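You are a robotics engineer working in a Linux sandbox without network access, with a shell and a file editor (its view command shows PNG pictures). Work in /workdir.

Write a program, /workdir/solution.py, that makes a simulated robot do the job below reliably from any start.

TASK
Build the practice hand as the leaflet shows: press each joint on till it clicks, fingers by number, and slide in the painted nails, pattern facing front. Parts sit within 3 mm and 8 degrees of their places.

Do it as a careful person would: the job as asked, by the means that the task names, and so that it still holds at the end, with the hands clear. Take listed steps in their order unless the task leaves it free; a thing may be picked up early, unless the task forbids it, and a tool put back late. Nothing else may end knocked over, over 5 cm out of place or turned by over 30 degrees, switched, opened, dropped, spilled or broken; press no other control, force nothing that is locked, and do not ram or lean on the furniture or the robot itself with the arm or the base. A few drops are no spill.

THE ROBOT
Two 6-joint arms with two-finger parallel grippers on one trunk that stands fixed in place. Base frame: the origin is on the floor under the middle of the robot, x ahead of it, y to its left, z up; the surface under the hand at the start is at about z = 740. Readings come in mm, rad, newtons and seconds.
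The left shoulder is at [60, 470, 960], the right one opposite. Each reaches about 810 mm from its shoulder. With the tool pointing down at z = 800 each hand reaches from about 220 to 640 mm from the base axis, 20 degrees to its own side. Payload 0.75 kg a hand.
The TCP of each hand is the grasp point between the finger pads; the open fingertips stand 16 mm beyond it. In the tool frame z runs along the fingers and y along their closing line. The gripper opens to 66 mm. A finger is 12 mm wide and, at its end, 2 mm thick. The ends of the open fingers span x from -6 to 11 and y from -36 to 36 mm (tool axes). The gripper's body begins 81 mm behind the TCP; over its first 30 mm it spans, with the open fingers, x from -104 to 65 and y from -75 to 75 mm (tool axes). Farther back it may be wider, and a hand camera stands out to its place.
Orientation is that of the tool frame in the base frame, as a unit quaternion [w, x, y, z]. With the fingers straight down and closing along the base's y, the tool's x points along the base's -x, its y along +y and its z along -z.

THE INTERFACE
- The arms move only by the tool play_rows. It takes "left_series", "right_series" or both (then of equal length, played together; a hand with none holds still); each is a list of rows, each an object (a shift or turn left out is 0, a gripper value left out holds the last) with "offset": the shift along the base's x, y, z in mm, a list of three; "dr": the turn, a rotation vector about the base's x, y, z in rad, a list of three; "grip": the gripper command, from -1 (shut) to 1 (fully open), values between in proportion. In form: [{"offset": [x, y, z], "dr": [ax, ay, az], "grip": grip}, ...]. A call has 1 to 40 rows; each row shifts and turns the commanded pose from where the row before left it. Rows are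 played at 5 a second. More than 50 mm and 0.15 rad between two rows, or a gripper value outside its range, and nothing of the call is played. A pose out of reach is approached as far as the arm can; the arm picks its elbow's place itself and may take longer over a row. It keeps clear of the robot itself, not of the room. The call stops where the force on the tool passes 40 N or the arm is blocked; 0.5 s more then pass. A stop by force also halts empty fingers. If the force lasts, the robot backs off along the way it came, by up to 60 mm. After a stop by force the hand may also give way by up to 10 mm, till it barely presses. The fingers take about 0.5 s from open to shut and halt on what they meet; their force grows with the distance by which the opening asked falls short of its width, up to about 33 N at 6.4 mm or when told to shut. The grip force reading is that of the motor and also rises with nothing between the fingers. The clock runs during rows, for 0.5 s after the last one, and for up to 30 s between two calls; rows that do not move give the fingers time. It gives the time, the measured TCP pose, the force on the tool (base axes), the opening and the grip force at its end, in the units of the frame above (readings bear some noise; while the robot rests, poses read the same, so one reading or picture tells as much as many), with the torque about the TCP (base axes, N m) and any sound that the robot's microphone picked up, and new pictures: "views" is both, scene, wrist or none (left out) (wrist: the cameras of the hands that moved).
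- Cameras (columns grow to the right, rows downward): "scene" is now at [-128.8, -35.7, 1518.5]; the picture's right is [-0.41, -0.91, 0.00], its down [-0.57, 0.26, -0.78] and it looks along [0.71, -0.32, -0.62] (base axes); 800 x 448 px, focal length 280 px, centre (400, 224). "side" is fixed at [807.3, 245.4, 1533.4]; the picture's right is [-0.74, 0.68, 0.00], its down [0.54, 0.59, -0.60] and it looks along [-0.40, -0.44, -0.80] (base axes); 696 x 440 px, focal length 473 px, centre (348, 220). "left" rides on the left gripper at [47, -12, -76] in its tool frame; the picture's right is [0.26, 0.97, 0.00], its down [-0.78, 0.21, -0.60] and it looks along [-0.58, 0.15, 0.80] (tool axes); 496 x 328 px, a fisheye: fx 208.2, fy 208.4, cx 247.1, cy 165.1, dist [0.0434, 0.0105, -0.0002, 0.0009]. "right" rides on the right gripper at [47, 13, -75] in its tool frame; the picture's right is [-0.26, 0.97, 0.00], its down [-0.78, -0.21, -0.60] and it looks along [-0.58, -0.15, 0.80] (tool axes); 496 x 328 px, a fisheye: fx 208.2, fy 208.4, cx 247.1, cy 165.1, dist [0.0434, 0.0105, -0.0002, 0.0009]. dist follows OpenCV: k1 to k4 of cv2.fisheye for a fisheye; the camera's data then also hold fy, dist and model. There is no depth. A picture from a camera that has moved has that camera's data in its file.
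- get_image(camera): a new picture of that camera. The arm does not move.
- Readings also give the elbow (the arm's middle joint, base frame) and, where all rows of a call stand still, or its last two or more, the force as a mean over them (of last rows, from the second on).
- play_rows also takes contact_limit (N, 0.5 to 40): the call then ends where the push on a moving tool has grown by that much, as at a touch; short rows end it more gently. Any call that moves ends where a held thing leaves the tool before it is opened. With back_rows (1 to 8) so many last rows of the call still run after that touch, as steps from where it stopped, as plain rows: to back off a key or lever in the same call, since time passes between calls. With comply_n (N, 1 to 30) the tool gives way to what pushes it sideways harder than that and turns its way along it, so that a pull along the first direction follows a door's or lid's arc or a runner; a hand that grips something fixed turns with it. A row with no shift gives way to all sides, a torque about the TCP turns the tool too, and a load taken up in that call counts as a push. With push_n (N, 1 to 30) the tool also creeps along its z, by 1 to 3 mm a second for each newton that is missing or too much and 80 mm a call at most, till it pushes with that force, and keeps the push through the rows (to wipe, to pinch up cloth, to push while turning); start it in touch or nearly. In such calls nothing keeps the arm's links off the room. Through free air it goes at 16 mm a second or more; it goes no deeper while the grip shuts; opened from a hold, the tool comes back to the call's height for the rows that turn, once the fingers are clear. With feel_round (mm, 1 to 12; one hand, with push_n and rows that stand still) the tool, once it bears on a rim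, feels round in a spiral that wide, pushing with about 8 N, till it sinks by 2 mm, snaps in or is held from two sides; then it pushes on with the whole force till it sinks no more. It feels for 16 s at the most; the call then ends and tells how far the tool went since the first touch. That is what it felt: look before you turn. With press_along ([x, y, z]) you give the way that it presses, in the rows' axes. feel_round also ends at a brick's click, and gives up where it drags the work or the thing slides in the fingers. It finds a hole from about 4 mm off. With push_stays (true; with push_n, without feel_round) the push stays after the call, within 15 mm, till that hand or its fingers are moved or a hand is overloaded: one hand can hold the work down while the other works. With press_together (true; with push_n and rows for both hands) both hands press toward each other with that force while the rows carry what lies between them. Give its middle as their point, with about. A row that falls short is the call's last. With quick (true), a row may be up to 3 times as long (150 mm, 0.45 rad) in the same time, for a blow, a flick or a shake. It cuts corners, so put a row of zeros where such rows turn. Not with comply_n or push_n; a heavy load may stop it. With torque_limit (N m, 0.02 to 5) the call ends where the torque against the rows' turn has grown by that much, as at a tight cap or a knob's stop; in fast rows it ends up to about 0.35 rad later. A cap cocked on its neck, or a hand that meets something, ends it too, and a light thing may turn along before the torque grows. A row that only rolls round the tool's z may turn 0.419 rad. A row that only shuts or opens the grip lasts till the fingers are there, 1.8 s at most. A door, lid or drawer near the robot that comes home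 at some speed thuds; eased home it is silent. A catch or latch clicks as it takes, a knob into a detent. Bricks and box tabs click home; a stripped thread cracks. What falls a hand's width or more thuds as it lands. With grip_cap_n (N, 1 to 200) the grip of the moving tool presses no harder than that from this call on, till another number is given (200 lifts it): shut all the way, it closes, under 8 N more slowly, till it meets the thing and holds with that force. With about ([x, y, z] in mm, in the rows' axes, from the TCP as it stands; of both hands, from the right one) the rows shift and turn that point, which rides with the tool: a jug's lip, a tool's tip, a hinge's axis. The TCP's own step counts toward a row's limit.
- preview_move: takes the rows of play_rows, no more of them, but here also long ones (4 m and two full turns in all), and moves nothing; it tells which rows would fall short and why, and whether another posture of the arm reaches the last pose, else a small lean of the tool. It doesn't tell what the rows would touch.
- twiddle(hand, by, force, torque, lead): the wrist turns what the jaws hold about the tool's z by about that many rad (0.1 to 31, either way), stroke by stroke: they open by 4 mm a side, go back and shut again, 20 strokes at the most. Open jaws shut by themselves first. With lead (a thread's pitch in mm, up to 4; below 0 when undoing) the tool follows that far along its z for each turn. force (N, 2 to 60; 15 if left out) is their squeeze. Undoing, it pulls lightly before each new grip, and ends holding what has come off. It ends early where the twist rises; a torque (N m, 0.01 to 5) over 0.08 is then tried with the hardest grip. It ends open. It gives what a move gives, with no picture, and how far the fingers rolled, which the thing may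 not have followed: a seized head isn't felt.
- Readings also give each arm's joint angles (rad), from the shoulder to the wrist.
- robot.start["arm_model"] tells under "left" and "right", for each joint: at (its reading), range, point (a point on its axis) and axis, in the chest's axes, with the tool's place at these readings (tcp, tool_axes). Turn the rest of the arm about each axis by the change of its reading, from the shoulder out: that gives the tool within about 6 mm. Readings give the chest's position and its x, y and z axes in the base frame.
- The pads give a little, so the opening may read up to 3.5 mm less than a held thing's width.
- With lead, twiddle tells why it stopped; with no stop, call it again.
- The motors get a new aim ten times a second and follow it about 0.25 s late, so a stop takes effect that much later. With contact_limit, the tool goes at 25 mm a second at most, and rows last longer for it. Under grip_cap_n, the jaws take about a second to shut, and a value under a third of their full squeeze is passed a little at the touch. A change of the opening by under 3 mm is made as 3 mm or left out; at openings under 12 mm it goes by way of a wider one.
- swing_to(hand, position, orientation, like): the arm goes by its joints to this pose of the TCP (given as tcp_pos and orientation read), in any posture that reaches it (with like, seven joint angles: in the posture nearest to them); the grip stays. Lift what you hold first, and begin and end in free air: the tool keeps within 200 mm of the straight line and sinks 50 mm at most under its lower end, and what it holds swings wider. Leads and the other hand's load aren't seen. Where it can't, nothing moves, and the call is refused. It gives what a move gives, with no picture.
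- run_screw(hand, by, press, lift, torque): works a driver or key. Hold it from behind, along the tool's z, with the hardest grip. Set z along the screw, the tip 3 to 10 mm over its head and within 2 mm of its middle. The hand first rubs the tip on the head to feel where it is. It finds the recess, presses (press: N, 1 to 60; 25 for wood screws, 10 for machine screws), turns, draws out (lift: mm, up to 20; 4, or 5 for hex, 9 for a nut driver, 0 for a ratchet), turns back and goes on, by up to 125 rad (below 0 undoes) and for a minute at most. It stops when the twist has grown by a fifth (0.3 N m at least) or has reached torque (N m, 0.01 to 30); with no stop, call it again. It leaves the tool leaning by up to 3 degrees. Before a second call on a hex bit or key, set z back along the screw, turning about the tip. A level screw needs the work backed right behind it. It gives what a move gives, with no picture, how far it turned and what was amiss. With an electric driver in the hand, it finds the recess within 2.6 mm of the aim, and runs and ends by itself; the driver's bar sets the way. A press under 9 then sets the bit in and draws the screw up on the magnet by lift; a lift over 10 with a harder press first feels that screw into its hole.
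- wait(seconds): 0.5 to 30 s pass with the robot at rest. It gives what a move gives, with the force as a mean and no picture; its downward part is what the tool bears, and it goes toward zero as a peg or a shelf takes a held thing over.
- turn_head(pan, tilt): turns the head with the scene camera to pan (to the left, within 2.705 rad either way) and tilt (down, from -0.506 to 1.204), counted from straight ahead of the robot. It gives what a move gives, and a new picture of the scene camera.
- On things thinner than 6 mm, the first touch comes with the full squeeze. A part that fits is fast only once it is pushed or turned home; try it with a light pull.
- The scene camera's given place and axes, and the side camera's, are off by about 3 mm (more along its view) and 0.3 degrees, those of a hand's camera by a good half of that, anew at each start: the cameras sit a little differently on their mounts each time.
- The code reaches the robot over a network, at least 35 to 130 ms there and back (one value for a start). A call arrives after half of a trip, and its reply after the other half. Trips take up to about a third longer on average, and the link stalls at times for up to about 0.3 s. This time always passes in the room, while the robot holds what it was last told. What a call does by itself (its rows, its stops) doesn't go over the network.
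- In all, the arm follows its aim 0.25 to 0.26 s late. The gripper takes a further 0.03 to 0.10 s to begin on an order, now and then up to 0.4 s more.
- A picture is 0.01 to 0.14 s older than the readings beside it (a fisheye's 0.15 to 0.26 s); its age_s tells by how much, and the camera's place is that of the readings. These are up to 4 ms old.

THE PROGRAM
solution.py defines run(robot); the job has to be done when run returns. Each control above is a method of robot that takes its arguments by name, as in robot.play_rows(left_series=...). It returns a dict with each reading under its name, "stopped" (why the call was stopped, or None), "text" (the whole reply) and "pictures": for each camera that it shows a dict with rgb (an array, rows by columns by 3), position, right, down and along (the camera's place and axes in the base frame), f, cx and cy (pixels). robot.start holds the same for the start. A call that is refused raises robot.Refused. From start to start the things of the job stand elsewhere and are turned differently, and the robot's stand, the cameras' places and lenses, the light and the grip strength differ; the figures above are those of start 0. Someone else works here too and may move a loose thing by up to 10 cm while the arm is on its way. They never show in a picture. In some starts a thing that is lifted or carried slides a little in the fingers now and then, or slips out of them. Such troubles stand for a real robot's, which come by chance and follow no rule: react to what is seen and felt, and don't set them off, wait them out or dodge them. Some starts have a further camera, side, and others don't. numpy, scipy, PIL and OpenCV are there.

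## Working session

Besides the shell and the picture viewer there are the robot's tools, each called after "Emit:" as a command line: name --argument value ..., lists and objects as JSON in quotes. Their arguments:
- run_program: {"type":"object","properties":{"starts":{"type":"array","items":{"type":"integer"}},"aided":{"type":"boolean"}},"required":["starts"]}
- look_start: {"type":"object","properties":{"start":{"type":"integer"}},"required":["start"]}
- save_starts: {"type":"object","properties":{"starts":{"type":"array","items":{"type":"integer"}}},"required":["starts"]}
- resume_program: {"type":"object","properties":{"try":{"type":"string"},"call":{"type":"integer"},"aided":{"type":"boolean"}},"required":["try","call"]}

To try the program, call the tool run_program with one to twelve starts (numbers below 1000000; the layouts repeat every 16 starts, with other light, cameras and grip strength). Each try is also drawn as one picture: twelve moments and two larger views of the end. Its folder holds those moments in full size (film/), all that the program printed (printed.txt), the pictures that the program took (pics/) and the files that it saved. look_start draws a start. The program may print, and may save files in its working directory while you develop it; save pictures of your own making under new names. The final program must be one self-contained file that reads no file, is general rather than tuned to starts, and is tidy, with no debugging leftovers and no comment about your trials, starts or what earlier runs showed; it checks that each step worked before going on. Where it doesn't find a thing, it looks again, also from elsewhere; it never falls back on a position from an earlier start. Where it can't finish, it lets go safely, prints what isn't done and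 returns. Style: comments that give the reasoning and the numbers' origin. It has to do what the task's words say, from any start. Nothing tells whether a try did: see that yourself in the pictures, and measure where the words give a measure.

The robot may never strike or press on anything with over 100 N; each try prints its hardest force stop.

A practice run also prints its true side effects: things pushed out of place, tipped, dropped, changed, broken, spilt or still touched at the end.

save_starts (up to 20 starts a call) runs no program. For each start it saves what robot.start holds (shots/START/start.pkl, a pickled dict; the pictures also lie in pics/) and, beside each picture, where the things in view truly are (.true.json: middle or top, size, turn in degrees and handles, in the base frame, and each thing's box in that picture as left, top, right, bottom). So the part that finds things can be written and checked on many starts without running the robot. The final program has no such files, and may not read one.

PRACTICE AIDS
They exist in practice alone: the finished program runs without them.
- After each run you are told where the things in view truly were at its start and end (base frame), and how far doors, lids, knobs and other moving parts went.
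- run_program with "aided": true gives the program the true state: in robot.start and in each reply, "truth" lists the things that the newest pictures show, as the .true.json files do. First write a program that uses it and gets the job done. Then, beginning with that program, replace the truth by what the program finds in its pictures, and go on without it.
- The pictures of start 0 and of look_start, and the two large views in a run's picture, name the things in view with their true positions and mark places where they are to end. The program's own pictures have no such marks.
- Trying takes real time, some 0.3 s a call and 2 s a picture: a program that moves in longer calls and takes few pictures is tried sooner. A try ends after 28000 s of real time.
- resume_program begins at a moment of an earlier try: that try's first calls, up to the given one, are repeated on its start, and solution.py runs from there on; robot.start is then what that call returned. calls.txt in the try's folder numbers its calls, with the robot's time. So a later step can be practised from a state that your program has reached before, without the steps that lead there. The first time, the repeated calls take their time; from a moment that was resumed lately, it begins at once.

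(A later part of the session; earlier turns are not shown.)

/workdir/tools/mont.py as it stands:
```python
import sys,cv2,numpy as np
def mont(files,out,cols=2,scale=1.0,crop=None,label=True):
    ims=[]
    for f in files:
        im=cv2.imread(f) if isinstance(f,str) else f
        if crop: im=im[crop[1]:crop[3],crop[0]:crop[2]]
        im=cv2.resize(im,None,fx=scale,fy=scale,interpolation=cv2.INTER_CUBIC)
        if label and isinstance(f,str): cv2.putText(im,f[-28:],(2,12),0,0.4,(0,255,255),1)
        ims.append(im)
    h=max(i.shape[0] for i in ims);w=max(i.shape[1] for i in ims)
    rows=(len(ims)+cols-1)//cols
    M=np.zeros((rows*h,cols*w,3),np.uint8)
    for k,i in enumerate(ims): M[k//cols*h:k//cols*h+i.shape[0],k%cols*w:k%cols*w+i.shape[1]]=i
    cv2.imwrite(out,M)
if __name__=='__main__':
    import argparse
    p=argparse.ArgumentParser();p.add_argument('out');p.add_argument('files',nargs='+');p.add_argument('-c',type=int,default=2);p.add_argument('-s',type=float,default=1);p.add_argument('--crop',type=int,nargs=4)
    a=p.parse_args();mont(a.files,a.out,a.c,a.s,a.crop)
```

```bash
cd /workdir; cat src/c_vision.py src/d_arm.py
```

```text
# ---------------------------------------------------------------- fitting shapes to pictures

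def edge_probes():
    """For each pair of paints, the mix of R, G and B that rises from the second to the first.

    Hue is used where it differs, as shadows leave it alone. Where neither hue nor
    brightness differs much, the edge's sign is open and it counts for little.
    """
    colours = np.array(list(PAINT.values()), float)
    bright = colours.mean(1)
    hue = colours / bright[:, None]
    by_hue = hue[:, None] - hue[None]
    by_light = np.log(bright[:, None] / bright[None])
    coloured = norm(by_hue, axis=2) > 0.25
    vague = ~coloured & (np.abs(by_light) <= 0.4)
    return np.where(coloured[..., None], unit(by_hue), np.where(vague, 1, np.sign(by_light))[..., None] / 3), vague


PROBE, VAGUE = edge_probes()
GAMMA = 1.4    # undoes enough of the tone curve that bright things measure no wider than they are


def camera_pose(picture):
    u, _, v = np.linalg.svd(np.c_[picture['right'], picture['down'], picture['along']])
    pose = shift(*picture['position'])
    pose[:3, :3] = u @ v
    return pose


class View:
    """A picture, the frame of its camera and the bodies that are expected in it."""

    def __init__(self, picture, frame, bodies):
        self.image = picture['rgb'].astype(np.float32)
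        self.frame, self.bodies = frame, list(bodies)
        self.focal = np.array([picture['f'], picture.get('fy', picture['f'])])
        self.centre = np.array([picture['cx'], picture['cy']])
        self.fisheye = picture.get('dist')

    def bend(self, angle):
        return np.polyval(np.r_[self.fisheye[::-1], 1], angle ** 2)

    def project(self, points):
        """Pixels of points that are given in the camera's axes."""
        if self.fisheye is None:
            return self.centre + self.focal * points[:, :2] / np.maximum(points[:, 2:], 1)
        aside = np.hypot(points[:, X], points[:, Y]) + 1e-9
        angle = np.arctan2(aside, points[:, Z])
        return self.centre + self.focal * points[:, :2] * (angle * self.bend(angle) / aside)[:, None]

    def pixels(self, points):
        return self.project(apply(inv(self.frame.world()), points))

    def rays(self, pixels):
        flat = (pixels - self.centre) / self.focal
        if self.fisheye is None:
            return unit(np.c_[flat, np.ones(len(flat))])
        angle = radius = norm(flat, axis=1) + 1e-9
        for _ in range(6):
            angle = radius / self.bend(angle)
        return np.c_[flat * (np.sin(angle) / radius)[:, None], np.cos(angle)]

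    def inside(self, pixels, margin=4):
        within = ((pixels > margin) & (pixels < np.array(self.image.shape[1::-1]) - 1 - margin)).all(1)
        # The fisheye's picture is black outside a circle of 235 px.
        return within if self.fisheye is None else within & (norm(pixels - self.centre, axis=1) < 235 - margin)

    def cast(self, rays, bodies=None):
        """Depth, paint and body number of what each ray meets first."""
        camera = self.frame.world()
        depth, paint, owner = np.full(len(rays), 1e4), np.full(len(rays), INK['room']), np.full(len(rays), -1)
        for number, body in enumerate(self.bodies if bodies is None else bodies):
            local = inv(body.world()) @ camera
            turned = rays @ local[:3, :3].T
            for solid in body.solids:
                reach = solid.hit(local[:3, 3], turned)
                nearer = reach < depth
                depth[nearer], paint[nearer], owner[nearer] = reach[nearer], solid.paint, number
        return depth, paint, owner

    def outline(self, bodies, gap=3.):
        """Points some px apart on the visible edges of bodies, with normals and the paints on both sides."""
        found = []
        for number, body in enumerate(bodies):
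            seen = inv(self.frame.world()) @ body.world()
            eye = inv(seen)[:3, 3]
            for shape in body.shapes:
                edges = shape.outline(eye)
                if not len(edges):
                    continue
                start, end = shape.points[edges[:, 0]], shape.points[edges[:, 1]]
                length = self.focal[0] * np.arccos(np.clip((unit(start - eye) * unit(end - eye)).sum(1), -1, 1))
                length = np.minimum(length, np.sqrt(60 * length))    # long straight edges need few points
                run = np.r_[0, np.cumsum(length)]
                pitch = np.clip(run[-1] / 16, 1, gap)
                at = np.arange(pitch / 2, run[-1], pitch)
                edge = np.searchsorted(run, at) - 1
                local = start[edge] + (end - start)[edge] * ((at - run[edge]) / length[edge])[:, None]
                paints = (shape.inner, shape.outer) if isinstance(shape, Mark) else (-1, -1)
                found.append((local, apply(seen, local), unit((end - start)[edge]) @ seen[:3, :3].T,
                              np.tile([number, self.bodies.index(body), *paints], (len(at), 1))))
        if not found:
            return None
        local, point, tangent, tag = map(np.concatenate, zip(*found))
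        keep = self.inside(self.project(point)) & (point[:, Z] > 10)
        local, point, tangent, tag = local[keep], point[keep], tangent[keep], tag[keep]
        pixel, distance = self.project(point), norm(point, axis=1)
        normal = unit(self.project(point + 0.01 * tangent) - pixel)[:, ::-1] * [1, -1]
        rays = np.vstack([unit(point), self.rays(pixel + 1.2 * normal), self.rays(pixel - 1.2 * normal)])
        depth, paint, owner = (a.reshape(3, -1) for a in self.cast(rays))
        mark = tag[:, 2] >= 0
        inner, outer = np.where(mark, tag[:, 2], paint[1]), np.where(mark, tag[:, 3], paint[2])
        keep = depth[0] > distance - np.where(mark, 1.5, 0.3)
        # Leave out what grazes something in front, and edges between equal paints.
        in_front = (owner[1:] != tag[:, 1]) & (depth[1:] < distance - 6)
        keep &= ~(in_front & (paint[1:] != INK['table']) & (paint[1:] != INK['board'])).any(0)
        keep &= (inner != outer) | (np.abs(depth[1] - depth[2]) > 12) & (inner == INK['skin'])
        if not keep.any():
            return None
        return {'local': local[keep], 'pixel': pixel[keep], 'normal': normal[keep], 'body': tag[keep, 0],
                'probe': PROBE[inner, outer][keep], 'vague': VAGUE[inner, outer][keep]}

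    def find_edges(self, outline, reach):
        """Offset along each normal (px) of the best edge within reach, and how much it counts."""
        offsets = np.arange(-reach - 1.5, reach + 1.6, 0.5)
        normal = outline['normal'][:, None]
        across = outline['pixel'][:, None] + normal * offsets[:, None]
        colour = sum(cv2.remap(self.image, (across + k * normal[..., ::-1] * [1, -1]).astype(np.float32), None,
                               cv2.INTER_CUBIC, borderMode=cv2.BORDER_REPLICATE) for k in (-1, 0, 1)) / 3
        level = np.maximum(colour.mean((1, 2)), 1)[:, None]
        colour = np.maximum(colour, 1) ** GAMMA
        signal = (colour * outline['probe'][:, None]).sum(2) / colour.mean((1, 2))[:, None]
        slope = (signal[:, 4:] + signal[:, 3:-1] - signal[:, 1:-3] - signal[:, :-4]) / (2 * GAMMA) * level / (level + 25)
        slope = np.where(outline['vague'][:, None], np.abs(slope), slope)
        middle, offsets = slope[:, 1:-1], offsets[3:-3]
        peak = (middle >= slope[:, :-2]) & (middle > slope[:, 2:])
        score = peak * np.minimum(middle, 0.15 + 0.2 * middle) * np.exp(-0.5 * (offsets / reach) ** 2)
        best = score.argmax(1)
        before, top, after = (slope[np.arange(len(best)), best + k] for k in range(3))
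        weight = np.clip((top - 0.025) / 0.06, 0, 1) * (score.max(1) > 0) * np.where(outline['vague'], 0.3, 1)
        offset = offsets[best] + 0.25 * (before - after) / np.minimum(before - 2 * top + after, -1e-9)
        return np.where(weight > 0, offset, 0), weight

    def best_shift(self, outline, reach):
        """The shift of the whole outline (px) that lays it on the most edges."""
        stride = 2 if reach > 12 else 1
        image = cv2.GaussianBlur(self.image, (0, 0), 0.6 + 0.6 * stride)
        level = cv2.blur(image.mean(2), (7, 7))[..., None] + 25
        slopes = np.dstack([cv2.Sobel(image, cv2.CV_32F, *d) / level for d in ((1, 0), (0, 1))]) * (1 + stride) / 6
        slopes = np.pad(slopes, ((reach, reach), (reach, reach), (0, 0)))
        steps = np.arange(-reach, reach + 1, stride)
        votes = np.zeros((len(steps), len(steps)))
        sure = ~outline['vague']
        for (u, v), normal, probe in zip(np.round(outline['pixel'][sure]).astype(int), outline['normal'][sure],
                                         outline['probe'][sure]):
            window = slopes[v:v + 2 * reach + 1:stride, u:u + 2 * reach + 1:stride]
            votes += np.clip(window @ np.outer(normal, probe).ravel(), -0.05, 0.12)
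        votes -= 0.1 * max(votes.max(), 1e-6) * (steps ** 2 + steps[:, None] ** 2) / reach ** 2
        row, column = np.unravel_index(votes.argmax(), votes.shape)
        return steps[[column, row]]

    def equations(self, outline, bodies, goal, frames):
        """How far each outline point is from its goal (px), and how that changes with each frame's pose."""
        camera = self.frame.world()
        placed = np.array([body.world() for body in bodies])[outline['body']]
        world = np.einsum('nij,nj->ni', placed[:, :3, :3], outline['local']) + placed[:, :3, 3]
        point = apply(inv(camera), world)
        pixel, normal = self.project(point), outline['normal']
        slope = np.stack([((self.project(point + 0.01 * e) - pixel) * normal).sum(1) / 0.01 for e in np.eye(3)], 1)
        slope = slope @ camera[:3, :3].T
        columns = []
        for frame in frames:
            sign = np.array([(frame in body.chain()) - (frame in self.frame.chain()) for body in bodies])
            pose = frame.world()
            columns.append(np.c_[slope @ pose[:3, :3], np.cross(world - pose[:3, 3], slope) @ pose[:3, :3]]
                           * sign[outline['body'], None])
        return np.hstack(columns), ((goal - pixel) * normal).sum(1)


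def spread(mm, degrees):
    """Inverse covariance of a pose that is known to so many mm and degrees (one number or one for each axis)."""
    return np.diag(1 / np.r_[np.broadcast_to(mm, 3), rad(np.broadcast_to(degrees, 3))] ** 2)


class Fit:
    """Moves frames till the outlines of bodies lie on the edges in the views.

    free gives each frame that may move the inverse covariance of its present pose.
    """

    def __init__(self, views, bodies, free, reaches=(5, 3, 2), search=0):
        self.frames, self.bodies = list(free), list(bodies)
        before = [frame.pose.copy() for frame in self.frames]
        self.prior = np.zeros((6 * len(free),) * 2)
        for i, frame in enumerate(self.frames):
            self.prior[6 * i:6 * i + 6, 6 * i:6 * i + 6] = free[frame]
        for stage, reach in enumerate(reaches):
            matches = []
            for view in views:
                outline = view.outline(self.bodies)
                if outline:
                    if search and not stage:
                        outline['pixel'] += view.best_shift(outline, search)
                    offset, weight = view.find_edges(outline, reach)
                    matches.append((view, outline, outline['pixel'] + outline['normal'] * offset[:, None], weight))
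            for k in range(5):
                self.normal = self.prior.copy()
                pull = -self.prior @ np.concatenate([untwist(inv(b) @ f.pose) for b, f in zip(before, self.frames)])
                scale = max(0.45, 0.3 * reach * 0.7 ** k)    # px; wider misses count less and less
                self.hits, self.tried = np.zeros((2, len(self.bodies)))
                for view, outline, goal, weight in matches:
                    slopes, miss = view.equations(outline, self.bodies, goal, self.frames)
                    trust = weight / (2 * scale) ** 2 / (1 + (miss / scale) ** 2 * bool(k or stage))
                    self.normal += (slopes.T * trust) @ slopes
                    pull += slopes.T @ (trust * miss)
                    sure = ~outline['vague']
                    np.add.at(self.tried, outline['body'], sure)
                    np.add.at(self.hits, outline['body'], sure & (weight > 0) & (np.abs(miss) < 0.9))
                for frame, six in zip(self.frames, np.linalg.solve(self.normal, pull).reshape(-1, 6)):
                    frame.pose = frame.pose @ twist(six)

    def share(self, body=None):
        """The part of a body's outline (or of all) that lies on edges."""
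        pick = slice(None) if body is None else self.bodies.index(body)
        return np.sum(self.hits[pick]) / max(np.sum(self.tried[pick]), 1)

    def covariance(self, frame):
        i = 6 * self.frames.index(frame)
        return np.linalg.inv(self.normal)[i:i + 6, i:i + 6]


# ---------------------------------------------------------------- one arm

OPEN = 66.
# Dead band of each joint (rad): how far its aim has to turn back before it follows. These
# lie at the low end of the measured bands, since too much would overshoot. Joint 2 carries
# the arm, so its band is given for a reach of 500 mm and grows with the reach.
BAND = np.array([9, 21, 13, 3.5, 3, 10]) / 1000
# Stiffness of the joints (N mm a rad), from pressing on the table.
STIFFNESS = np.array([240, 240, 240, 150, 150, 150]) * 1000.
STILL = [np.zeros(6)] * 3    # after three such rows the arm is within 0.2 mm of its rest
# What the calibration may find: joint offsets, sag of joints 2, 3 and 5, the
# shoulder's shift and turn, and the camera's shift and turn on its mount.
TOLERANCES = np.r_[0.03, 0.03, 0.03, 0.08, 0.04, 0.04, 0.015, 0.015, 0.015, 6, 6, 6, 0.008, 0.008, 0.002,
                   1.5, 1.5, 1.5, 0.004, 0.004, 0.004]


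class Arm:
    """Moves an arm in true coordinates, which its camera teaches it."""

    def __init__(self, robot, hand):
        self.robot, self.hand = robot, hand
        self.slack = np.zeros(6)          # where each aim stands in its dead band, from -0.5 to 0.5
        self.bands = BAND.copy()
        self.errors = np.zeros(len(TOLERANCES))
        self.sightings = []
        self.correction = np.eye(4)       # what the last picture showed beyond the calibration
        self.tool = Frame(np.eye(4))
        self.camera = Frame(np.eye(4), self.tool)
        self.jaws = [Frame(np.eye(4), self.tool, jaw_shapes(side)) for side in (1, -1)]
        self.clicked = False
        self.take(robot.start)
        self.mount = inv(self.read) @ camera_pose(robot.start['pictures'][hand])
        self.camera.pose = self.mount

    def take(self, reply):
        """Takes over the readings of a reply."""
        w, x, y, z = reply[self.hand + '_orientation']
        self.read = shift(*reply[self.hand + '_tcp_pos'])
        self.read[:3, :3] = Rotation.from_quat([x, y, z, w]).as_matrix()
        self.q = np.delete(reply[self.hand + '_joint angles'], 2)
        self.width = reply[self.hand + '_gripper_width']
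        self.force = np.array(reply[self.hand + '_wrist_force'])
        self.reply = reply
        self.tool.pose = self.correction @ self.modelled(self.q, self.read, self.errors)
        for jaw, side in zip(self.jaws, (1, -1)):
            jaw.pose = shift(y=side * self.width / 2)

    # Calibration

    def joint_errors(self, q, errors):
        """True minus read joint angles; the sag follows each link's lever."""
        upper, lower = np.sin(q[..., 1] + ELBOW_KINK), np.sin(q[..., 1] + q[..., 2])
        wrist = np.sin(q[..., 1] + q[..., 2] + q[..., 4] * np.cos(q[..., 3]))
        none = 0 * upper
        return errors[:6] + np.stack([none, errors[6] * (upper + 0.6 * lower - 1.3), errors[7] * (lower - 0.9), none,
                                      errors[8] * (wrist - 0.5), none], -1)

    def base_error(self, errors):
        at = shift(*shoulder(self.hand))
        return at @ twist(errors[9:15]) @ inv(at)

    def modelled(self, q, read, errors):
        true = forward(self.hand, q + self.joint_errors(q, errors))
        return self.base_error(errors) @ true @ inv(forward(self.hand, q)) @ read

    def pose_at(self, q):
        """The true pose of the tool at these joint readings."""
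        return self.base_error(self.errors) @ forward(self.hand, q + self.joint_errors(q, self.errors))

    def joints_for(self, pose):
        """The joint readings at which the tool truly has this pose."""
        true = inverse(self.hand, inv(self.base_error(self.errors)) @ pose)
        q = true - self.joint_errors(true, self.errors)
        q[..., 2] = np.where(true[..., 2] < ELBOW_KINK + 0.2, 0, q[..., 2])    # out of reach stays so
        return q

    def learn(self, information):
        """Adds the pose in which a picture showed the camera to the calibration."""
        seen = self.camera.world()
        # The calibration leaves about 0.5 mm and 0.2 degrees, however sharp a picture is.
        floor = np.linalg.inv(spread(0.5, 0.2))
        weight = np.linalg.cholesky(np.linalg.inv(np.linalg.inv(information) + floor)).T
        self.sightings = [s for s in self.sightings if norm(s[0] - self.q) > 0.15][-60:]
        self.sightings.append((self.q, self.read, inv(seen @ inv(self.camera.pose)), self.camera.pose, weight))
        q, read, back, mount, weights = map(np.array, zip(*self.sightings))

        def misses(errors):
            off = back @ self.modelled(q, read, errors) @ self.mount @ twist(errors[15:]) @ inv(mount)
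            return np.einsum('nij,nj->ni', weights, untwist(off))

        for _ in range(3 if len(q) < 10 else 1):
            miss = misses(self.errors)
            slopes = np.stack([(misses(self.errors + 0.01 * e) - miss) / 0.01 for e in np.diag(TOLERANCES)], -1)
            trust = 1 / (1 + (miss ** 2).sum(1) / 30 * (len(q) > 4))
            normal = np.einsum('nia,n,nib->ab', slopes, trust, slopes) + np.eye(len(TOLERANCES))
            pull = np.einsum('nia,n,ni->a', slopes, trust, miss) + self.errors / TOLERANCES
            self.errors = self.errors - TOLERANCES * np.linalg.solve(normal, pull)
        self.uncertainty = np.linalg.inv(normal)
        self.camera.pose = self.mount @ twist(self.errors[15:])
        self.tool.pose = seen @ inv(self.camera.pose)
        self.correction = self.tool.pose @ inv(self.modelled(self.q, self.read, self.errors))

    # Motion

    def at(self, point):
        return apply(self.tool.pose, point)

    def band(self, q):
        reach = norm((forward(self.hand, q)[:3, 3] - shoulder(self.hand))[:2])
        return self.bands * [1, reach / 500, 1, 1, 1, 1]

    def play(self, steps, opening=None, **options):
        """Plays rows of shift and turn; tells whether all of them ran."""
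        rows = [{'offset': np.round(s[:3], 3).tolist(), 'dr': np.round(s[3:], 5).tolist()} for s in steps]
        if opening is not None:
            rows[0]['grip'] = float(np.clip(2 * opening / OPEN - 1, -1, 1))
        for first in range(0, len(rows), 40):
            reply = self.robot.play_rows(**{self.hand + '_series': rows[first:first + 40]}, **options)
            self.take(reply)
            self.clicked |= 'click' in reply['text'].lower()
            if reply['stopped'] or 'out of reach' in reply['text']:
                self.slack = np.zeros(6)
                return False
        return True

    def follow(self, path, pace=1., **options):
        """Goes along straight lines in joint space through the given joint angles."""
        aims, now = [self.q + self.slack * self.band(self.q)], self.q
        for q in path:
            band = self.band(q)
            slack = np.clip(self.slack + 6 * (q - now) / band, -0.5, 0.5)
            aims += [aims[-1] + (slack - self.slack) * band + 0.02 * (q - now), q + slack * band]
            now, self.slack = q, slack
        fine = np.concatenate([np.linspace(a, b, 30)[:-1] for a, b in zip(aims, aims[1:])] + [aims[-1:]])
        poses = forward(self.hand, fine)
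        # A row may be 50 mm and 0.15 rad long; the joints, too, are kept to small steps.
        cost = np.max([norm(np.diff(poses[:, :3, 3], axis=0), axis=1) / 44,
                       norm(untwist(poses[1:] @ inv(poses[:-1]))[:, 3:], axis=1) / 0.13,
                       np.abs(np.diff(fine, axis=0)).max(1) / 0.16], 0) / pace
        run = np.r_[0, np.cumsum(cost + 1e-9)]
        # The first and last rows are half as long, to start and stop softly.
        count = int(run[-1]) + 2
        at = np.r_[0, (np.arange(count - 1) + 0.5) / (count - 1), 1] * run[-1]
        poses = forward(self.hand, np.stack([np.interp(at, run, column) for column in fine.T], 1))
        # The farther the arm reaches, the lower it hangs: 0.038 mm a mm, measured.
        poses[:, Z, 3] += 0.038 * norm((poses[:, :3, 3] - shoulder(self.hand))[:, :2], axis=1)
        if np.abs(now - self.q).max() > 0.4:
            self.correction = np.eye(4)    # it only holds near the posture of its picture
        return self.play([step_between(a, b) for a, b in zip(poses, poses[1:])] + STILL, **options)

    def line_to(self, pose):
        """Joint angles along a straight line from the tool to a true pose."""
        step = step_between(self.tool.pose, pose)
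        count = int(max(norm(step[:3]) / 15, norm(step[3:]) / 0.1)) + 1
        path = self.joints_for(np.array([stepped(self.tool.pose, step * k / count) for k in range(count + 1)]))
        return path[1:] - path[0] + self.q

    def glide(self, pose, pace=0.4, **options):
        return self.follow(self.line_to(pose), pace, **options)

    def command_for(self, by, point):
        """The shift to ask for so that a point of the tool shifts by so much, and each joint's share of it.

        The aim isn't turned for this: turns come out some 5 mrad off, shifts don't.
        """
        slopes, band = jacobian(self.hand, self.q, point), self.band(self.q)
        joints_per_mm = np.linalg.inv(slopes)[:, :3]
        step = np.array(by, float)
        for _ in range(400):
            asked = joints_per_mm @ step
            lost = np.clip(asked, (-0.5 - self.slack) * band, (0.5 - self.slack) * band)
            step += 0.3 * (by - slopes[:3] @ (asked - lost))
        return step, asked - lost, lost / band

    def nudge(self, by, point=(0, 0, 0), extra=0., **options):
        """Shifts a point of the tool, allowing for the joints' dead bands; extra is asked on top."""
        step, turned, taken_up = self.command_for(by, point)
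        before, count = self.q, int(norm(step + extra) / 6) + 1
        self.slack = self.slack + taken_up
        done = self.play([np.r_[(step + extra) / count, 0, 0, 0]] * count + STILL, **options)
        self.surprise = (turned - (self.q - before)) * np.sign(turned) * (np.abs(taken_up) > 0.8)
        return done

    def settle(self, point, place, within=0.6, height=1.5, tries=6):
        """Nudges a point of the tool to a true place in free air; it may end lower by height."""
        for _ in range(tries):
            miss = place - self.at(point)
            if norm(miss[:2]) < within and -0.7 * height < miss[Z] < 1.3 * height:
                return True
            # Joint 2 has the widest band, so a way that doesn't turn it back is worth some height.
            ways = [miss - [0, 0, lower] for lower in np.linspace(0, height, 4)]
            way = min(ways, key=lambda w: 4 * abs(self.command_for(w, point)[2][1]) + (miss - w)[Z])
            if not self.nudge(way, point):
                return False
            # A joint that turned back and fell short has a wider band than was thought.
            self.bands = np.clip(self.bands + 0.3 * self.surprise * [1, 1, 1, 0, 0, 0], 0.7 * BAND, 1.5 * BAND)
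        return norm((place - self.at(point))[:2]) < 2 * within

    def compliance(self, point):
        """How far the aim has to lie beyond a point of the tool for each newton straight up or down (mm)."""
        slopes = jacobian(self.hand, self.q, point)[:3]
        return slopes @ (slopes[Z] / STIFFNESS)

    def grip(self, opening, **options):
        return self.play(STILL, opening, **options)

    def picture(self):
        """A picture at rest: the fisheye's are up to 0.26 s old, so the arm first stands still for a row."""
        self.play(STILL[:1], views='wrist')
        return self.reply['pictures'][self.hand]
```

```bash
cd /workdir; cat src/e_clearance.py src/f_parts.py; cat dev/t17.py
```

```text
# ---------------------------------------------------------------- keeping clear

# The hand behind its jaws, in tool axes: rail, camera mount, housing and wrist. The rail is as
# the robot's description gives it; the corners of the next two were felt by touching the table.
HAND_BODY = [block(*box, 'robot') for box in ((-40, 40, -75, 75, -111, -81), (30, 65, -32, 32, -115, -85),
                                              (-104, -40, -25, 25, -145, -96), (-36, 36, -36, 36, -235, -111))]
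FOREARM_POINTS = block(-35, 35, -35, 35, -FOREARM, 0, 'robot').cloud(30)
JAW_ROOM = 9.    # the jaws open by so much more than a part's width
# Grades of room: beside and under the jaws, beside and under the rest (mm), and the cost of having no more.
GRADES = ((6, 2, 20, 12, 0.), (3.5, 2, 13, 8, 0.3), (2, 1.5, 8, 5, 1.), (0.8, 0.5, 5, 3, 3.))


@functools.lru_cache(None)
def hand_points(opening, coarse=False):
    """Points on the jaws and on the rest of the hand."""
    jaws = [solid.cloud(pitch * (5 if coarse else 1)) + [0, side * opening / 2, 0]
            for side in (1, -1) for solid, pitch in zip(jaw_shapes(side), (6, 2.5))]
    jaws += [solid.points + [0, side * opening / 2, 0] for side in (1, -1) for solid in jaw_shapes(side)]
    body = [solid.cloud(40 if coarse else 10) for solid in HAND_BODY] + [solid.points for solid in HAND_BODY]
    return np.vstack(jaws), np.vstack(body)


class Relief:
    """The height of all that a hand has to keep off, on a grid.

    What is clear of it at one height is clear all the way up, so hands come and go from above.
    """
    CELL, CORNER, SIZE = 1.5, np.array([-50., -700.]), (700, 930)

    def __init__(self, floor, clouds=()):
        self.tops = {0: floor.astype(np.float32)}
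        for points in clouds:
            np.maximum.at(self.tops[0].ravel(), self.cells(points), points[:, Z].astype(np.float32))

    @classmethod
    def places(cls):
        rows, columns = grid(*map(np.arange, cls.SIZE))
        return (np.c_[rows, columns] + 0.5) * cls.CELL + cls.CORNER

    def cells(self, points):
        row, column = (np.clip((points[..., k] - self.CORNER[k]) / self.CELL, 0, self.SIZE[k] - 1).astype(np.int32)
                       for k in (X, Y))
        return row * self.SIZE[1] + column

    def top(self, beside):
        """The highest thing within so many mm of each cell."""
        if beside not in self.tops:
            steps = np.arange(-int(beside / self.CELL + 0.5), int(beside / self.CELL + 0.5) + 1) * self.CELL
            self.tops[beside] = cv2.dilate(self.tops[0], np.uint8(np.hypot(steps, steps[:, None]) <= beside + 0.75))
        return self.tops[beside].ravel()

    def gaps(self, poses, points, besides):
        """For each margin and pose, the least height of points that ride with the pose."""
        found = [np.zeros((len(besides), 0))]
        for first in range(0, len(poses), 500):
            some = poses[first:first + 500].astype(np.float32)
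            placed = points.astype(np.float32) @ np.swapaxes(some[:, :3, :3], 1, 2) + some[:, None, :3, 3]
            cells = self.cells(placed)
            found.append([(placed[..., Z] - self.top(beside)[cells]).min(1) for beside in besides])
        return np.hstack(found)

    def cost(self, poses, opening, coarse=False):
        """The cost of each pose of the tool by its grade of room."""
        beside_jaws, under_jaws, beside_body, under_body, costs = np.array(GRADES).T
        if coarse:    # few points need wide margins
            beside_jaws, beside_body = [12] * len(GRADES), [20] * len(GRADES)
        jaws, body = hand_points(opening, coarse)
        clear = ((self.gaps(poses, jaws, beside_jaws) >= under_jaws[:, None])
                 & (self.gaps(poses, body, beside_body) >= under_body[:, None]))
        return np.where(clear, costs[:, None], np.inf).min(0)


class Trouble(Exception):
    """A step that didn't work out; it may be tried anew."""


def way_to(arm, pose, relief, load, at_least=0.):
    """Joint angles for going up, across and down to over a pose, as low as is safe but at_least so high.

    load holds the points of what the hand carries.
    """
    points = np.vstack(hand_points(round(arm.width), True) + (load,))
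    margin = 13    # long moves arrive up to 8 mm off

    def room(q):
        q = np.asarray(q)
        forearm = relief.gaps(links(arm.hand, q)[2], FOREARM_POINTS, [margin])[0]
        return np.minimum(relief.gaps(arm.pose_at(q), points, [margin])[0], forearm)

    def rise(start, least):
        """Straight up till the hand is clear or the arm at its limits."""
        heights = least + np.arange(0, 160, 10.)
        q = arm.joints_for(shift(z=heights) @ start)
        q = q[:max(1, int(np.cumprod(spare(q) > -0.12).sum()))]
        clear = np.nonzero(room(q) >= margin)[0]
        return q[:clear[0] + 1] if len(clear) else q

    up, down = rise(arm.tool.pose, 0), rise(pose, at_least)
    up = up - up[0] + arm.q
    # Turning joint 2 back lifts the whole arm; bending joint 3 as well draws it in.
    detours = [np.array([0, -back, bend, 0, 0, 0]) for back, bend in (
        (0, 0), (0.1, 0), (0.22, 0), (0.35, 0.25), (0.5, 0.2), (0.7, 0.6), (1, 0.8))]
    best, best_room = None, 3.
    for a, b in sorted(itertools.product(detours, detours), key=lambda pair: norm(pair[0]) + norm(pair[1])):
        corners = [up[-1], up[-1] + a, down[-1] + b, down[-1]]
        steps = np.vstack([np.linspace(p, q, int(np.abs(q - p).max() / 0.04) + 2) for p, q in zip(corners, corners[1:])])
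        least = room(steps).min() if spare(steps).min() > -0.15 else -np.inf
        if least > best_room:
            best, best_room = corners, least
        if least >= min(margin, room([up[-1], down[-1]]).min()) - 2:
            break
    if best is None:
        raise Trouble('no clear way for the %s hand' % arm.hand)
    return list(up[1:]) + [q for q, before in zip(best[1:], best) if norm(q - before) > 0]


# ---------------------------------------------------------------- parts and their grasps

PAD_MIDDLE = 3.5    # of the pointed pads, along the tool's x
# pose: of the tool in the part's axes; pressing: the cost of pressing the part on so;
# loose: good only for moving a lying part, as it may turn in the jaws.
GRASP = np.dtype([('pose', float, (4, 4)), ('width', float), ('pressing', float), ('loose', bool)])
TILTS = (0, 15, 30, 37, 45, 52, 60, 75, 90, 105, 120, 135)
AROUND = np.arange(0, 360, 15)


def grasp_family(width, azimuths, tilts, heights, depths, x=0., askew=0., pressing=0.):
    """Grasps across a part's axis, or askew to it; depth is how far along the jaws the axis lies.

    Pressing wants the camera on the low side, where it sees the joint, and a deep, low, steep grip.
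    """
    azimuth, tilt, roll, height, depth = grid(azimuths, tilts, (0, 180), heights, depths)
    grasps = np.zeros(len(tilt), GRASP)
    grasps['pose'] = (shift(x, 0, height) @ turn(Z, rad(azimuth)) @ turn(X, rad(askew)) @ leaning(0, tilt, roll)
                      @ shift(-PAD_MIDDLE, 0, -depth))
    cost = pressing + ((tilt - 38) / 25) ** 2 + (depth - min(depths)) / 8 + (height - min(heights)) / 40
    grasps['pressing'] = np.where((roll == 0) & (tilt >= 25) & (tilt <= 80) & (askew == 0), cost, np.inf)
    grasps['width'], grasps['loose'] = width, askew != 0
    return grasps


@functools.lru_cache(None)
def grasps_of(kind, length):
    if kind == 'cuff':
        families = [grasp_family(41.6, (0, 180), TILTS, (13,), (8,)),
                    grasp_family(57.4, (90, 270), TILTS, (13,), (8,), pressing=0.7)]
    elif kind == 'palm':
        families = [grasp_family(26.5, (0, 180), TILTS[:7], (68,), (4,), x, pressing=abs(x) / 15) for x in (-25, 0, 25)]
        families.append(grasp_family(56.3, (90, 270), TILTS[4:], (11,), (8,), pressing=np.inf))
    elif kind == 'nail':
        families = [grasp_family(2, (0, 180), TILTS[:8] + (68,), (32,), (10,)),
                    grasp_family(11, (90, 270), TILTS[:9] + (68,), (32,), (10,), pressing=1.5)]
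    else:
        families = [grasp_family(18.3, AROUND, TILTS, (14, 20) if length < 40 else (14, 22, length - 18), (5, 11))]
        families += [grasp_family(23, AROUND, (37, 45, 52, 60, 75, 105, 120, 128, 135, 143), (16,), (11,), askew=askew)
                     for askew in (-22, 22)]
        if kind == 'tip':
            families.append(grasp_family(length, AROUND, (90,), (length / 2,), (11,), askew=90))
    return np.concatenate(families)


class Part(Frame):
    """A part of the kit, wherever it is."""

    def __init__(self, kind, number, pose):
        shapes = {'cuff': cuff_shapes, 'palm': palm_shapes, 'tip': tip_shapes,
                  'finger': lambda: finger_shapes(number), 'nail': lambda: nail_shapes(number)}[kind]()
        super().__init__(pose, None, shapes)
        self.kind, self.number = kind, number
        self.name = kind + (' %d' % number if number else '')
        self.round = kind in ('finger', 'tip')
        self.length = max(solid.points[:, Z].max() for solid in self.solids)
        self.grasps = grasps_of(kind, self.length)
        self.fixed = False    # pressed on for good

    def middle(self):
        return apply(self.world(), (0, 0, self.length / 2))

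    def rests(self):
        """Poses in which it may be put down on a level top at the origin."""
        lying = shift(z=8.6) @ turn(X, np.pi / 2) @ shift(z=-self.length / 2)
        return [np.eye(4), lying] if self.round else [np.eye(4)]


# ---------------------------------------------------------------- choosing grasps

REGRASP = 2.5    # the cost of putting a part down and taking it anew


def holding_cost(arm, places, grasps, relief, coarse=False):
    """For each pose of a part and each grasp, the cost of taking or leaving it there: by joints and room."""
    upward = np.einsum('pi,gij->pgj', places[:, Z, :3], grasps['pose'][:, :3, :3])    # in the tool's axes
    standing = np.abs(places[:, Z, Z, None]) > 0.7
    # Slanting jaws would tip a standing part, and past 17 degrees the lower one can't get under a lying one.
    place, grasp = np.nonzero((np.abs(upward[..., Y]) < 0.3) & (upward[..., Z] < -0.15) & ~(standing & grasps['loose']))
    costs = np.full(upward.shape[:2], np.inf)
    if len(place):
        tools = places[place] @ grasps['pose'][grasp]
        left = spare(arm.joints_for(tools))
        if not coarse:
            left = np.minimum(left, spare(arm.joints_for(shift(z=45) @ tools)) + 0.05)
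        for width in np.unique(grasps['width']):
            these = (left > 0) & (grasps['width'][grasp] == width)
            costs[place[these], grasp[these]] = (1.5 * np.clip(1 - left[these] / 0.25, 0, 1) ** 2
                                                 + relief.cost(tools[these], min(width + JAW_ROOM, OPEN), coarse))
    return costs + 8 * upward[..., Y] ** 2 + grasps['loose']


def pressing_cost(arm, seat, grasps, relief):
    """The same for pressing a part on; near a straight wrist the force readings go wild."""
    costs = grasps['pressing'].copy()
    some = np.isfinite(costs)
    if some.any():
        costs[some] += (holding_cost(arm, seat[None], grasps[some], relief)[0]
                        + 4 * np.clip(0.6 - arm.joints_for(seat @ grasps['pose'][some])[:, 4], 0, 1))
    return costs


class Plan:
    """The cheapest way to bring a part to its seat, by way of the given resting poses if need be."""

    def __init__(self, arms, part, seat, rests, relief):
        self.arms, self.part, self.seat, self.rests, self.relief = arms, part, seat, rests, relief
        self.pressing = np.array([pressing_cost(arm, seat, part.grasps, relief) for arm in arms])
        self.onward, self.rest_values = self.pressing, None

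    def value_rests(self):
        """What each resting pose costs from there on, with up to two more regrasps."""
        if self.rest_values is None:
            resting = np.array([holding_cost(arm, self.rests, self.part.grasps, self.relief, True) for arm in self.arms])
            for _ in range(3):
                self.rest_values = REGRASP + (resting + self.onward[:, None]).min((0, 2))
                self.onward = np.minimum(self.pressing, (resting + self.rest_values[:, None]).min(1))

    def first_grasp(self, shunned=()):
        """Cost, arm and grasp for taking the part where it is; shunned are tool poses that failed."""
        place, grasps = self.part.world(), self.part.grasps
        taking = np.array([holding_cost(arm, place[None], grasps, self.relief)[0] for arm in self.arms])
        for pose in shunned:
            off = untwist(inv(pose) @ place @ grasps['pose'])
            taking += 2 * ((norm(off[:, :3], axis=1) < 20) & (norm(off[:, 3:], axis=1) < 0.35))
        if (taking + self.pressing).min() > REGRASP + 0.5:
            self.value_rests()
        total = taking + self.onward
        arm, grasp = np.unravel_index(total.argmin(), total.shape)
        return total.min(), self.arms[arm], grasps[grasp:grasp + 1].copy()

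    def destination(self, arm, grasp):
        """Where to bring the part as it lies in the jaws: the seat, or else a resting pose."""
        direct = pressing_cost(arm, self.seat, grasp, self.relief)[0]
        if np.isfinite(direct) and self.rest_values is None:
            return self.seat
        self.value_rests()
        total = holding_cost(arm, self.rests, grasp, self.relief)[:, 0] + self.rest_values
        if not np.isfinite(min(direct, total.min())):
            raise Trouble('nowhere to bring the %s' % self.part.name)
        return self.seat if direct <= total.min() else self.rests[total.argmin()]
from dbg import *
class Fake:
    def __init__(s,st): s.start=pickle.load(open(f'/workdir/shots/{st}/start.pkl','rb'))
def true_parts(st):
    P=[];N={53:2,57:4,44:5,62:3,37:1};col={-158:4,-198:3,-238:1,-278:5,-318:2}
    for t in truth_of(st):
        k=t['name'].split()[-1];c=t['centre'];L=t['size'][2]
        kind={'cuff':'cuff','palm':'palm','fingertip':'tip','finger':'finger','thumb':'finger','nail':'nail'}.get(k)
        if not kind: continue
        n=N[int(L)] if kind=='finger' else col[int(c[1])+(50 if st%16==0 else 0)] if kind=='nail' else 0
        M=shift(*c)@turn(Z,rad(t['yaw']))@turn(X,rad(t['tilt']))@shift(15.6 if kind=='palm' else 0,0,-L/2)
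        P.append(Part(kind,n,M))
    return P
PL=Relief.places()
def floor_map(B,far):
    loc=apply(inv(B),np.c_[PL,0*PL[:,0]]);f=np.where((np.abs(loc[:,0])<300)&(np.abs(loc[:,1])<105),748.,740.)
    f=np.maximum(f,740+2*(loc[:,1]-far));f[PL[:,0]<175]=893;f[(PL[:,0]>555)&(PL[:,1]<-405)]=np.maximum(810,f[(PL[:,0]>555)&(PL[:,1]<-405)]);f[PL[:,1]<-590]=1500
    return f.reshape(Relief.SIZE)
CL={}
def cloud(b):
    k=getattr(b,'name',id(b))
    if k not in CL: CL[k]=np.vstack([s.cloud(1.2) for s in b.solids if s.radius<250])
    return apply(b.world(),CL[k])
def seats(B):
    cuff=B@shift(z=16.4);palm=cuff@shift(z=22);S=[('cuff',0,cuff),('palm',0,palm)]
    S+=[('finger',n,palm@shift(*PALM_SEAT[n])) for n in range(1,6)]
    S+=[('tip',0,palm@shift(*PALM_SEAT[n])@shift(z=FINGER_LENGTH[n])) for n in range(1,6)]
    S+=[('nail',n,palm@shift(*PALM_SEAT[n])@shift(0,-3.2,FINGER_LENGTH[n]+11)) for n in range(1,6)]
    return S
def desc(M):
    z=M[:3,2];return 'az%d t%d%s%s'%(np.degrees(np.arctan2(z[1],z[0])),np.degrees(np.arccos(-z[2]))+.5,'H' if M[2,0]>0.05 else '','s' if abs(M[2,1])>.1 else '')
if __name__=='__main__':
  for st in map(int,sys.argv[1:]):
    r=Fake(st);arms=[Arm(r,h) for h in SIDE];B=shift(543,-98 if st==0 else -48,748)@turn(Z,rad(-90))
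    board=Frame(B,None,board_shapes());stand=Frame(B,None,stand_shapes());P=true_parts(st);CL.clear()
    far=max(170,max(p.middle()[0] for p in P)-543+25);floor=floor_map(B,far);print('== start',st,len(P))
    for kind,n,seat in seats(B):
        C=[p for p in P if p.kind==kind and p.number==n and not p.fixed]
        if not C:
            p=Part(kind,n,seat);p.fixed=True;P.append(p);continue
        p=min(C,key=lambda p:p.middle()[0]);t=time.time();txt=''
        rel=Relief(floor,[cloud(b) for b in [board,stand]+P if b is not p])
        spots=[(x,y) for x in(345,390) for y in(40,-60,-160,-260) if rel.gaps(shift(x,y,741)[None],np.zeros((1,3)),[20])[0,0]>0]
        rests=np.array([shift(x,y,740)@turn(Z,a)@m for x,y in spots for a in rad(np.arange(0,360,15)) for m in p.rests()]) if kind!='nail' else np.array([B@shift(*c)@turn(Z,a) for c in RACK_SLOTS for a in (0,np.pi)])
        plan=Plan(arms,p,seat,rests,rel);c0=p.middle()
        for hop in range(4):
            c,arm,G=plan.first_grasp();g=G['pose'][0]
            if not np.isfinite(c): txt+=' NONE';break
            d=plan.destination(arm,G);txt+=' | %.1f %s %s > %s'%(c,arm.hand[0]+('*%d'%G['width'][0] if G['loose'][0] else ''),desc(p.pose@g),desc(d@g));p.pose=d
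            if d is seat: break
            txt+=' @%d,%d'%tuple(p.middle()[:2])
        p.pose=seat;p.fixed=True
        if st==4 or (kind!='nail' and txt.count('|')>2) or 'NONE' in txt: print(p.name,c0[:2].round(),txt,'%.1fs'%(time.time()-t))
```

```bash
cd /workdir; cat dev/dbg.py dev/exp.py dev/build.py solution.py; ls shots shots/4 shots/4/pics start0/pics pics v | head -150
```

```text
import sys,pickle,time,json,os,glob
sys.path.insert(0,'/workdir/dev');sys.path.insert(0,'/workdir/tools')
from sol import *
import sol
from mont import mont
np.set_printoptions(precision=2,suppress=True,linewidth=220)
class Spy:
    def __init__(s,robot): s._r=robot;s.start=robot.start;s.Refused=robot.Refused;s.n=0;s.log=[];s.truth=None;s.t=0
    def __getattr__(s,k):
        if k.startswith('__'): raise AttributeError(k)
        def f(**kw):
            t=time.time();r=getattr(s._r,k)(**kw);s.n+=1;s.t+=time.time()-t
            ex=[l for l in r['text'].split('\n') if l and not l.startswith(('left_','right_','time_s','chest','head','left joints','right joints','truth','stops so far'))]
            ex=[l[:110] for l in ex if not l.startswith('pictures')]
            if ex or r.get('stopped'): print(f'   [{s.n}] TEXT',ex)
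            if r.get('truth'): s.truth=r['truth']
            s.log.append((s.n,k,kw,{a:b for a,b in r.items() if a!='pictures'}));return r
        return f
def draw(view,bodies,scale=2,box=None,gap=3.):
    im=cv2.resize((255*(view.image[:,:,::-1]/255)**.8).astype(np.uint8),None,fx=scale,fy=scale,interpolation=cv2.INTER_CUBIC)
    S=view.outline(bodies,gap) if bodies else None
    if S:
        off,w=view.find_edges(S,2)
        for u,o,ww in zip(S['pixel'],off,w):
            col=(0,255,0) if abs(o)<.6 and ww>0 else (0,0,255) if ww>0 else (255,100,0)
            cv2.circle(im,tuple(np.round(((u+.5)*scale-.5)*4).astype(int)),3 if scale<4 else 5,col,-1,cv2.LINE_AA,2)
    if box is not None:
        p=int(200*scale);im=np.pad(im,((p,p),(p,p),(0,0)));b=[int(x*scale)+p for x in box];im=im[b[1]:b[3],b[0]:b[2]]
    return np.ascontiguousarray(im[::-1,::-1]) if view.fisheye is not None else im
def truth_of(start):
    th={}
    for f in glob.glob(f'/workdir/shots/{start%16}/pics/*.true.json'):
        for t in json.load(open(f))['things']: th[(t['name'],tuple(t['centre']))]=t
    return list(th.values())
def pic_file(path):
    p=json.load(open(path[:-4]+'.json'));p={k:(np.array(v) if isinstance(v,list) else v) for k,v in p.items()};p['rgb']=cv2.imread(path)[:,:,::-1].copy();return p
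from dbg import *
def upright(x,y,z,yaw=-90): return shift(x,y,z)@turn(Z,rad(yaw))
def aimed(arm,point,dist,az,tilt,roll=0):
    R=leaning(az,tilt,roll);d=unit(np.array([-.3,-.12*SIDE[arm.hand],.95]))
    return shift(*(np.array(point)-apply(R,arm.mount[:3,3]+dist*d)))@R
class W:
    def __init__(s,robot,start=4):
        s.arms={h:Arm(robot,h) for h in SIDE};s.R,s.L=s.arms['right'],s.arms['left']
        y=-98 if start%16==0 else -48
        s.board=Frame(upright(543,y,748),None,board_shapes());s.stand=Frame(shift(),s.board,stand_shapes());s.parts=[];s.k=0
    def bodies(s): return [s.board,s.stand]+s.parts
    def view(s,arm): return View(arm.picture(),arm.camera,s.bodies()+[j for a in s.arms.values() for j in a.jaws])
    def look(s,arm,free={},tag='',save=False,only=None):
        v=s.view(arm);n=len(arm.sightings);before=arm.tool.pose.copy();t=time.time()
        B=only or s.bodies()
        if n==0:
            best=None
            for d4,d6 in((0,0),(.07,0),(-.07,0),(0,.07),(0,-.07),(.07,-.07),(-.07,.07)):
                arm.tool.pose=arm.pose_at(arm.q+[0,0,0,d4,0,d6])
                f=Fit([v],[s.board,s.stand],{arm.tool:spread(12,4)},(10,6,4,2),30)
                if best is None or f.hits.sum()>best[0].hits.sum(): best=f,arm.tool.pose
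                if f.share()>.75: break
            f,arm.tool.pose=best
        elif n<6: f=Fit([v],B,{arm.tool:spread(6,2),**free},(8,5,3,2),16)
        else: f=Fit([v],B,{arm.tool:spread(1.5,.5),**free},(4,3,2),0)
        d=step_between(before,arm.tool.pose)
        print(tag,arm.hand,'share %.2f n %d'%(f.share(),f.tried.sum()),'dmm',d[:3],'ddeg',np.degrees(d[3:]),'sd',np.sqrt(np.diag(f.covariance(arm.tool)))[:3],'%.2fs'%(time.time()-t))
        if f.share()>.5: arm.learn(np.linalg.inv(f.covariance(arm.tool)))
        else: arm.tool.pose=before
        if save: s.k+=1;cv2.imwrite(f'ov{s.k:02d}_{tag}.png',draw(v,s.bodies()))
        return v,f
    def go(s,arm,M,**kw):
        q=arm.joints_for(M)
        if spare(q)<0: print('LIMIT',q);return False
        return arm.follow([q],**kw)
    def save(s,robot,name='state'):
        for a in s.arms.values(): a.robot=None
        pickle.dump(s,open(name+'.pkl','wb'));print('saved',name,'at call',robot.n)
        for a in s.arms.values(): a.robot=robot
        pickle.dump(robot.log,open('log.pkl','wb'))
def load(robot,path):
    s=pickle.load(open('/workdir/runs/'+path,'rb'))
    for a in s.arms.values(): a.robot=robot
    return s
def tour(w,arm):
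    s=SIDE[arm.hand]
    for x,y,dist,az,tilt,roll in((520,-150,260,10,5,0),(530,-120,240,60,25,0),(540,-250,220,-20,15,0),(520,-200,230,100,25,0),(560,-200,220,30,35,0),(500,-260,230,20,10,-120),(530,-60,230,30,40,0),(520,-220,220,60,10,100)):
        if s<0: y=-y-110
        w.go(arm,aimed(arm,(x,y,750),dist,az*s,tilt,roll*s));w.look(arm,tag='cal')
    print(arm.errors/TOLERANCES)
def resume(robot,path):
    robot=Spy(robot);w=load(robot,path);robot.n=getattr(w,'call',72);return robot,w
_save=W.save
def _s(s,robot,name='state'):
    s.call=robot.n;_save(s,robot,name)
W.save=_s
def snap(w,arm,name,bodies=None,scale=2):
    v=w.view(arm);cv2.imwrite(name+'.png',draw(v,bodies,scale));return v
import glob,sys
def source(): return ''.join(open(f).read() for f in sorted(glob.glob('/workdir/src/[a-z]_*.py')))
if __name__=='__main__':
    open('/workdir/dev/sol.py','w').write(source())
import sys; sys.path.insert(0,'/workdir/dev')
from exp import *
def run(robot):
    robot=Spy(robot);R,L=Arm(robot,'right'),Arm(robot,'left');rng=np.random.default_rng(1)
    L.follow([inverse('left',shift(300,350,1000)@leaning(-20,0))]);out=[]
    while len(out)<70:
        M=shift(rng.uniform(330,660),rng.uniform(-400,0),rng.uniform(910,1000))@leaning(rng.uniform(-90,150),rng.uniform(0,60),rng.choice([0,0,180]))
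        q=inverse('right',M)
        if spare(q)<.05: continue
        q0=R.q;ok=R.follow([q]);out.append((q0,q,R.q,ok,step_between(M,R.read),len(robot.log[-1][2]['right_series'])))
    pickle.dump(out,open('out.pkl','wb'));pickle.dump(robot.log,open('log.pkl','wb'))
pics:

shots:
0
1
10
11
12
13
14
15
2
3
4
5
6
7
8
9

shots/4:
pics
start.pkl

shots/4/pics:
000_left.json
000_left.png
000_left.true.json
000_right.json
000_right.png
000_right.true.json
000_scene.json
000_scene.png
000_scene.true.json
000_side.json
000_side.png
000_side.true.json

start0/pics:
000_left.json
000_left.png
000_right.json
000_right.png
000_scene.json
000_scene.png
000_side.json
000_side.png

v:
a.png
b.png
c.png
d.png
```

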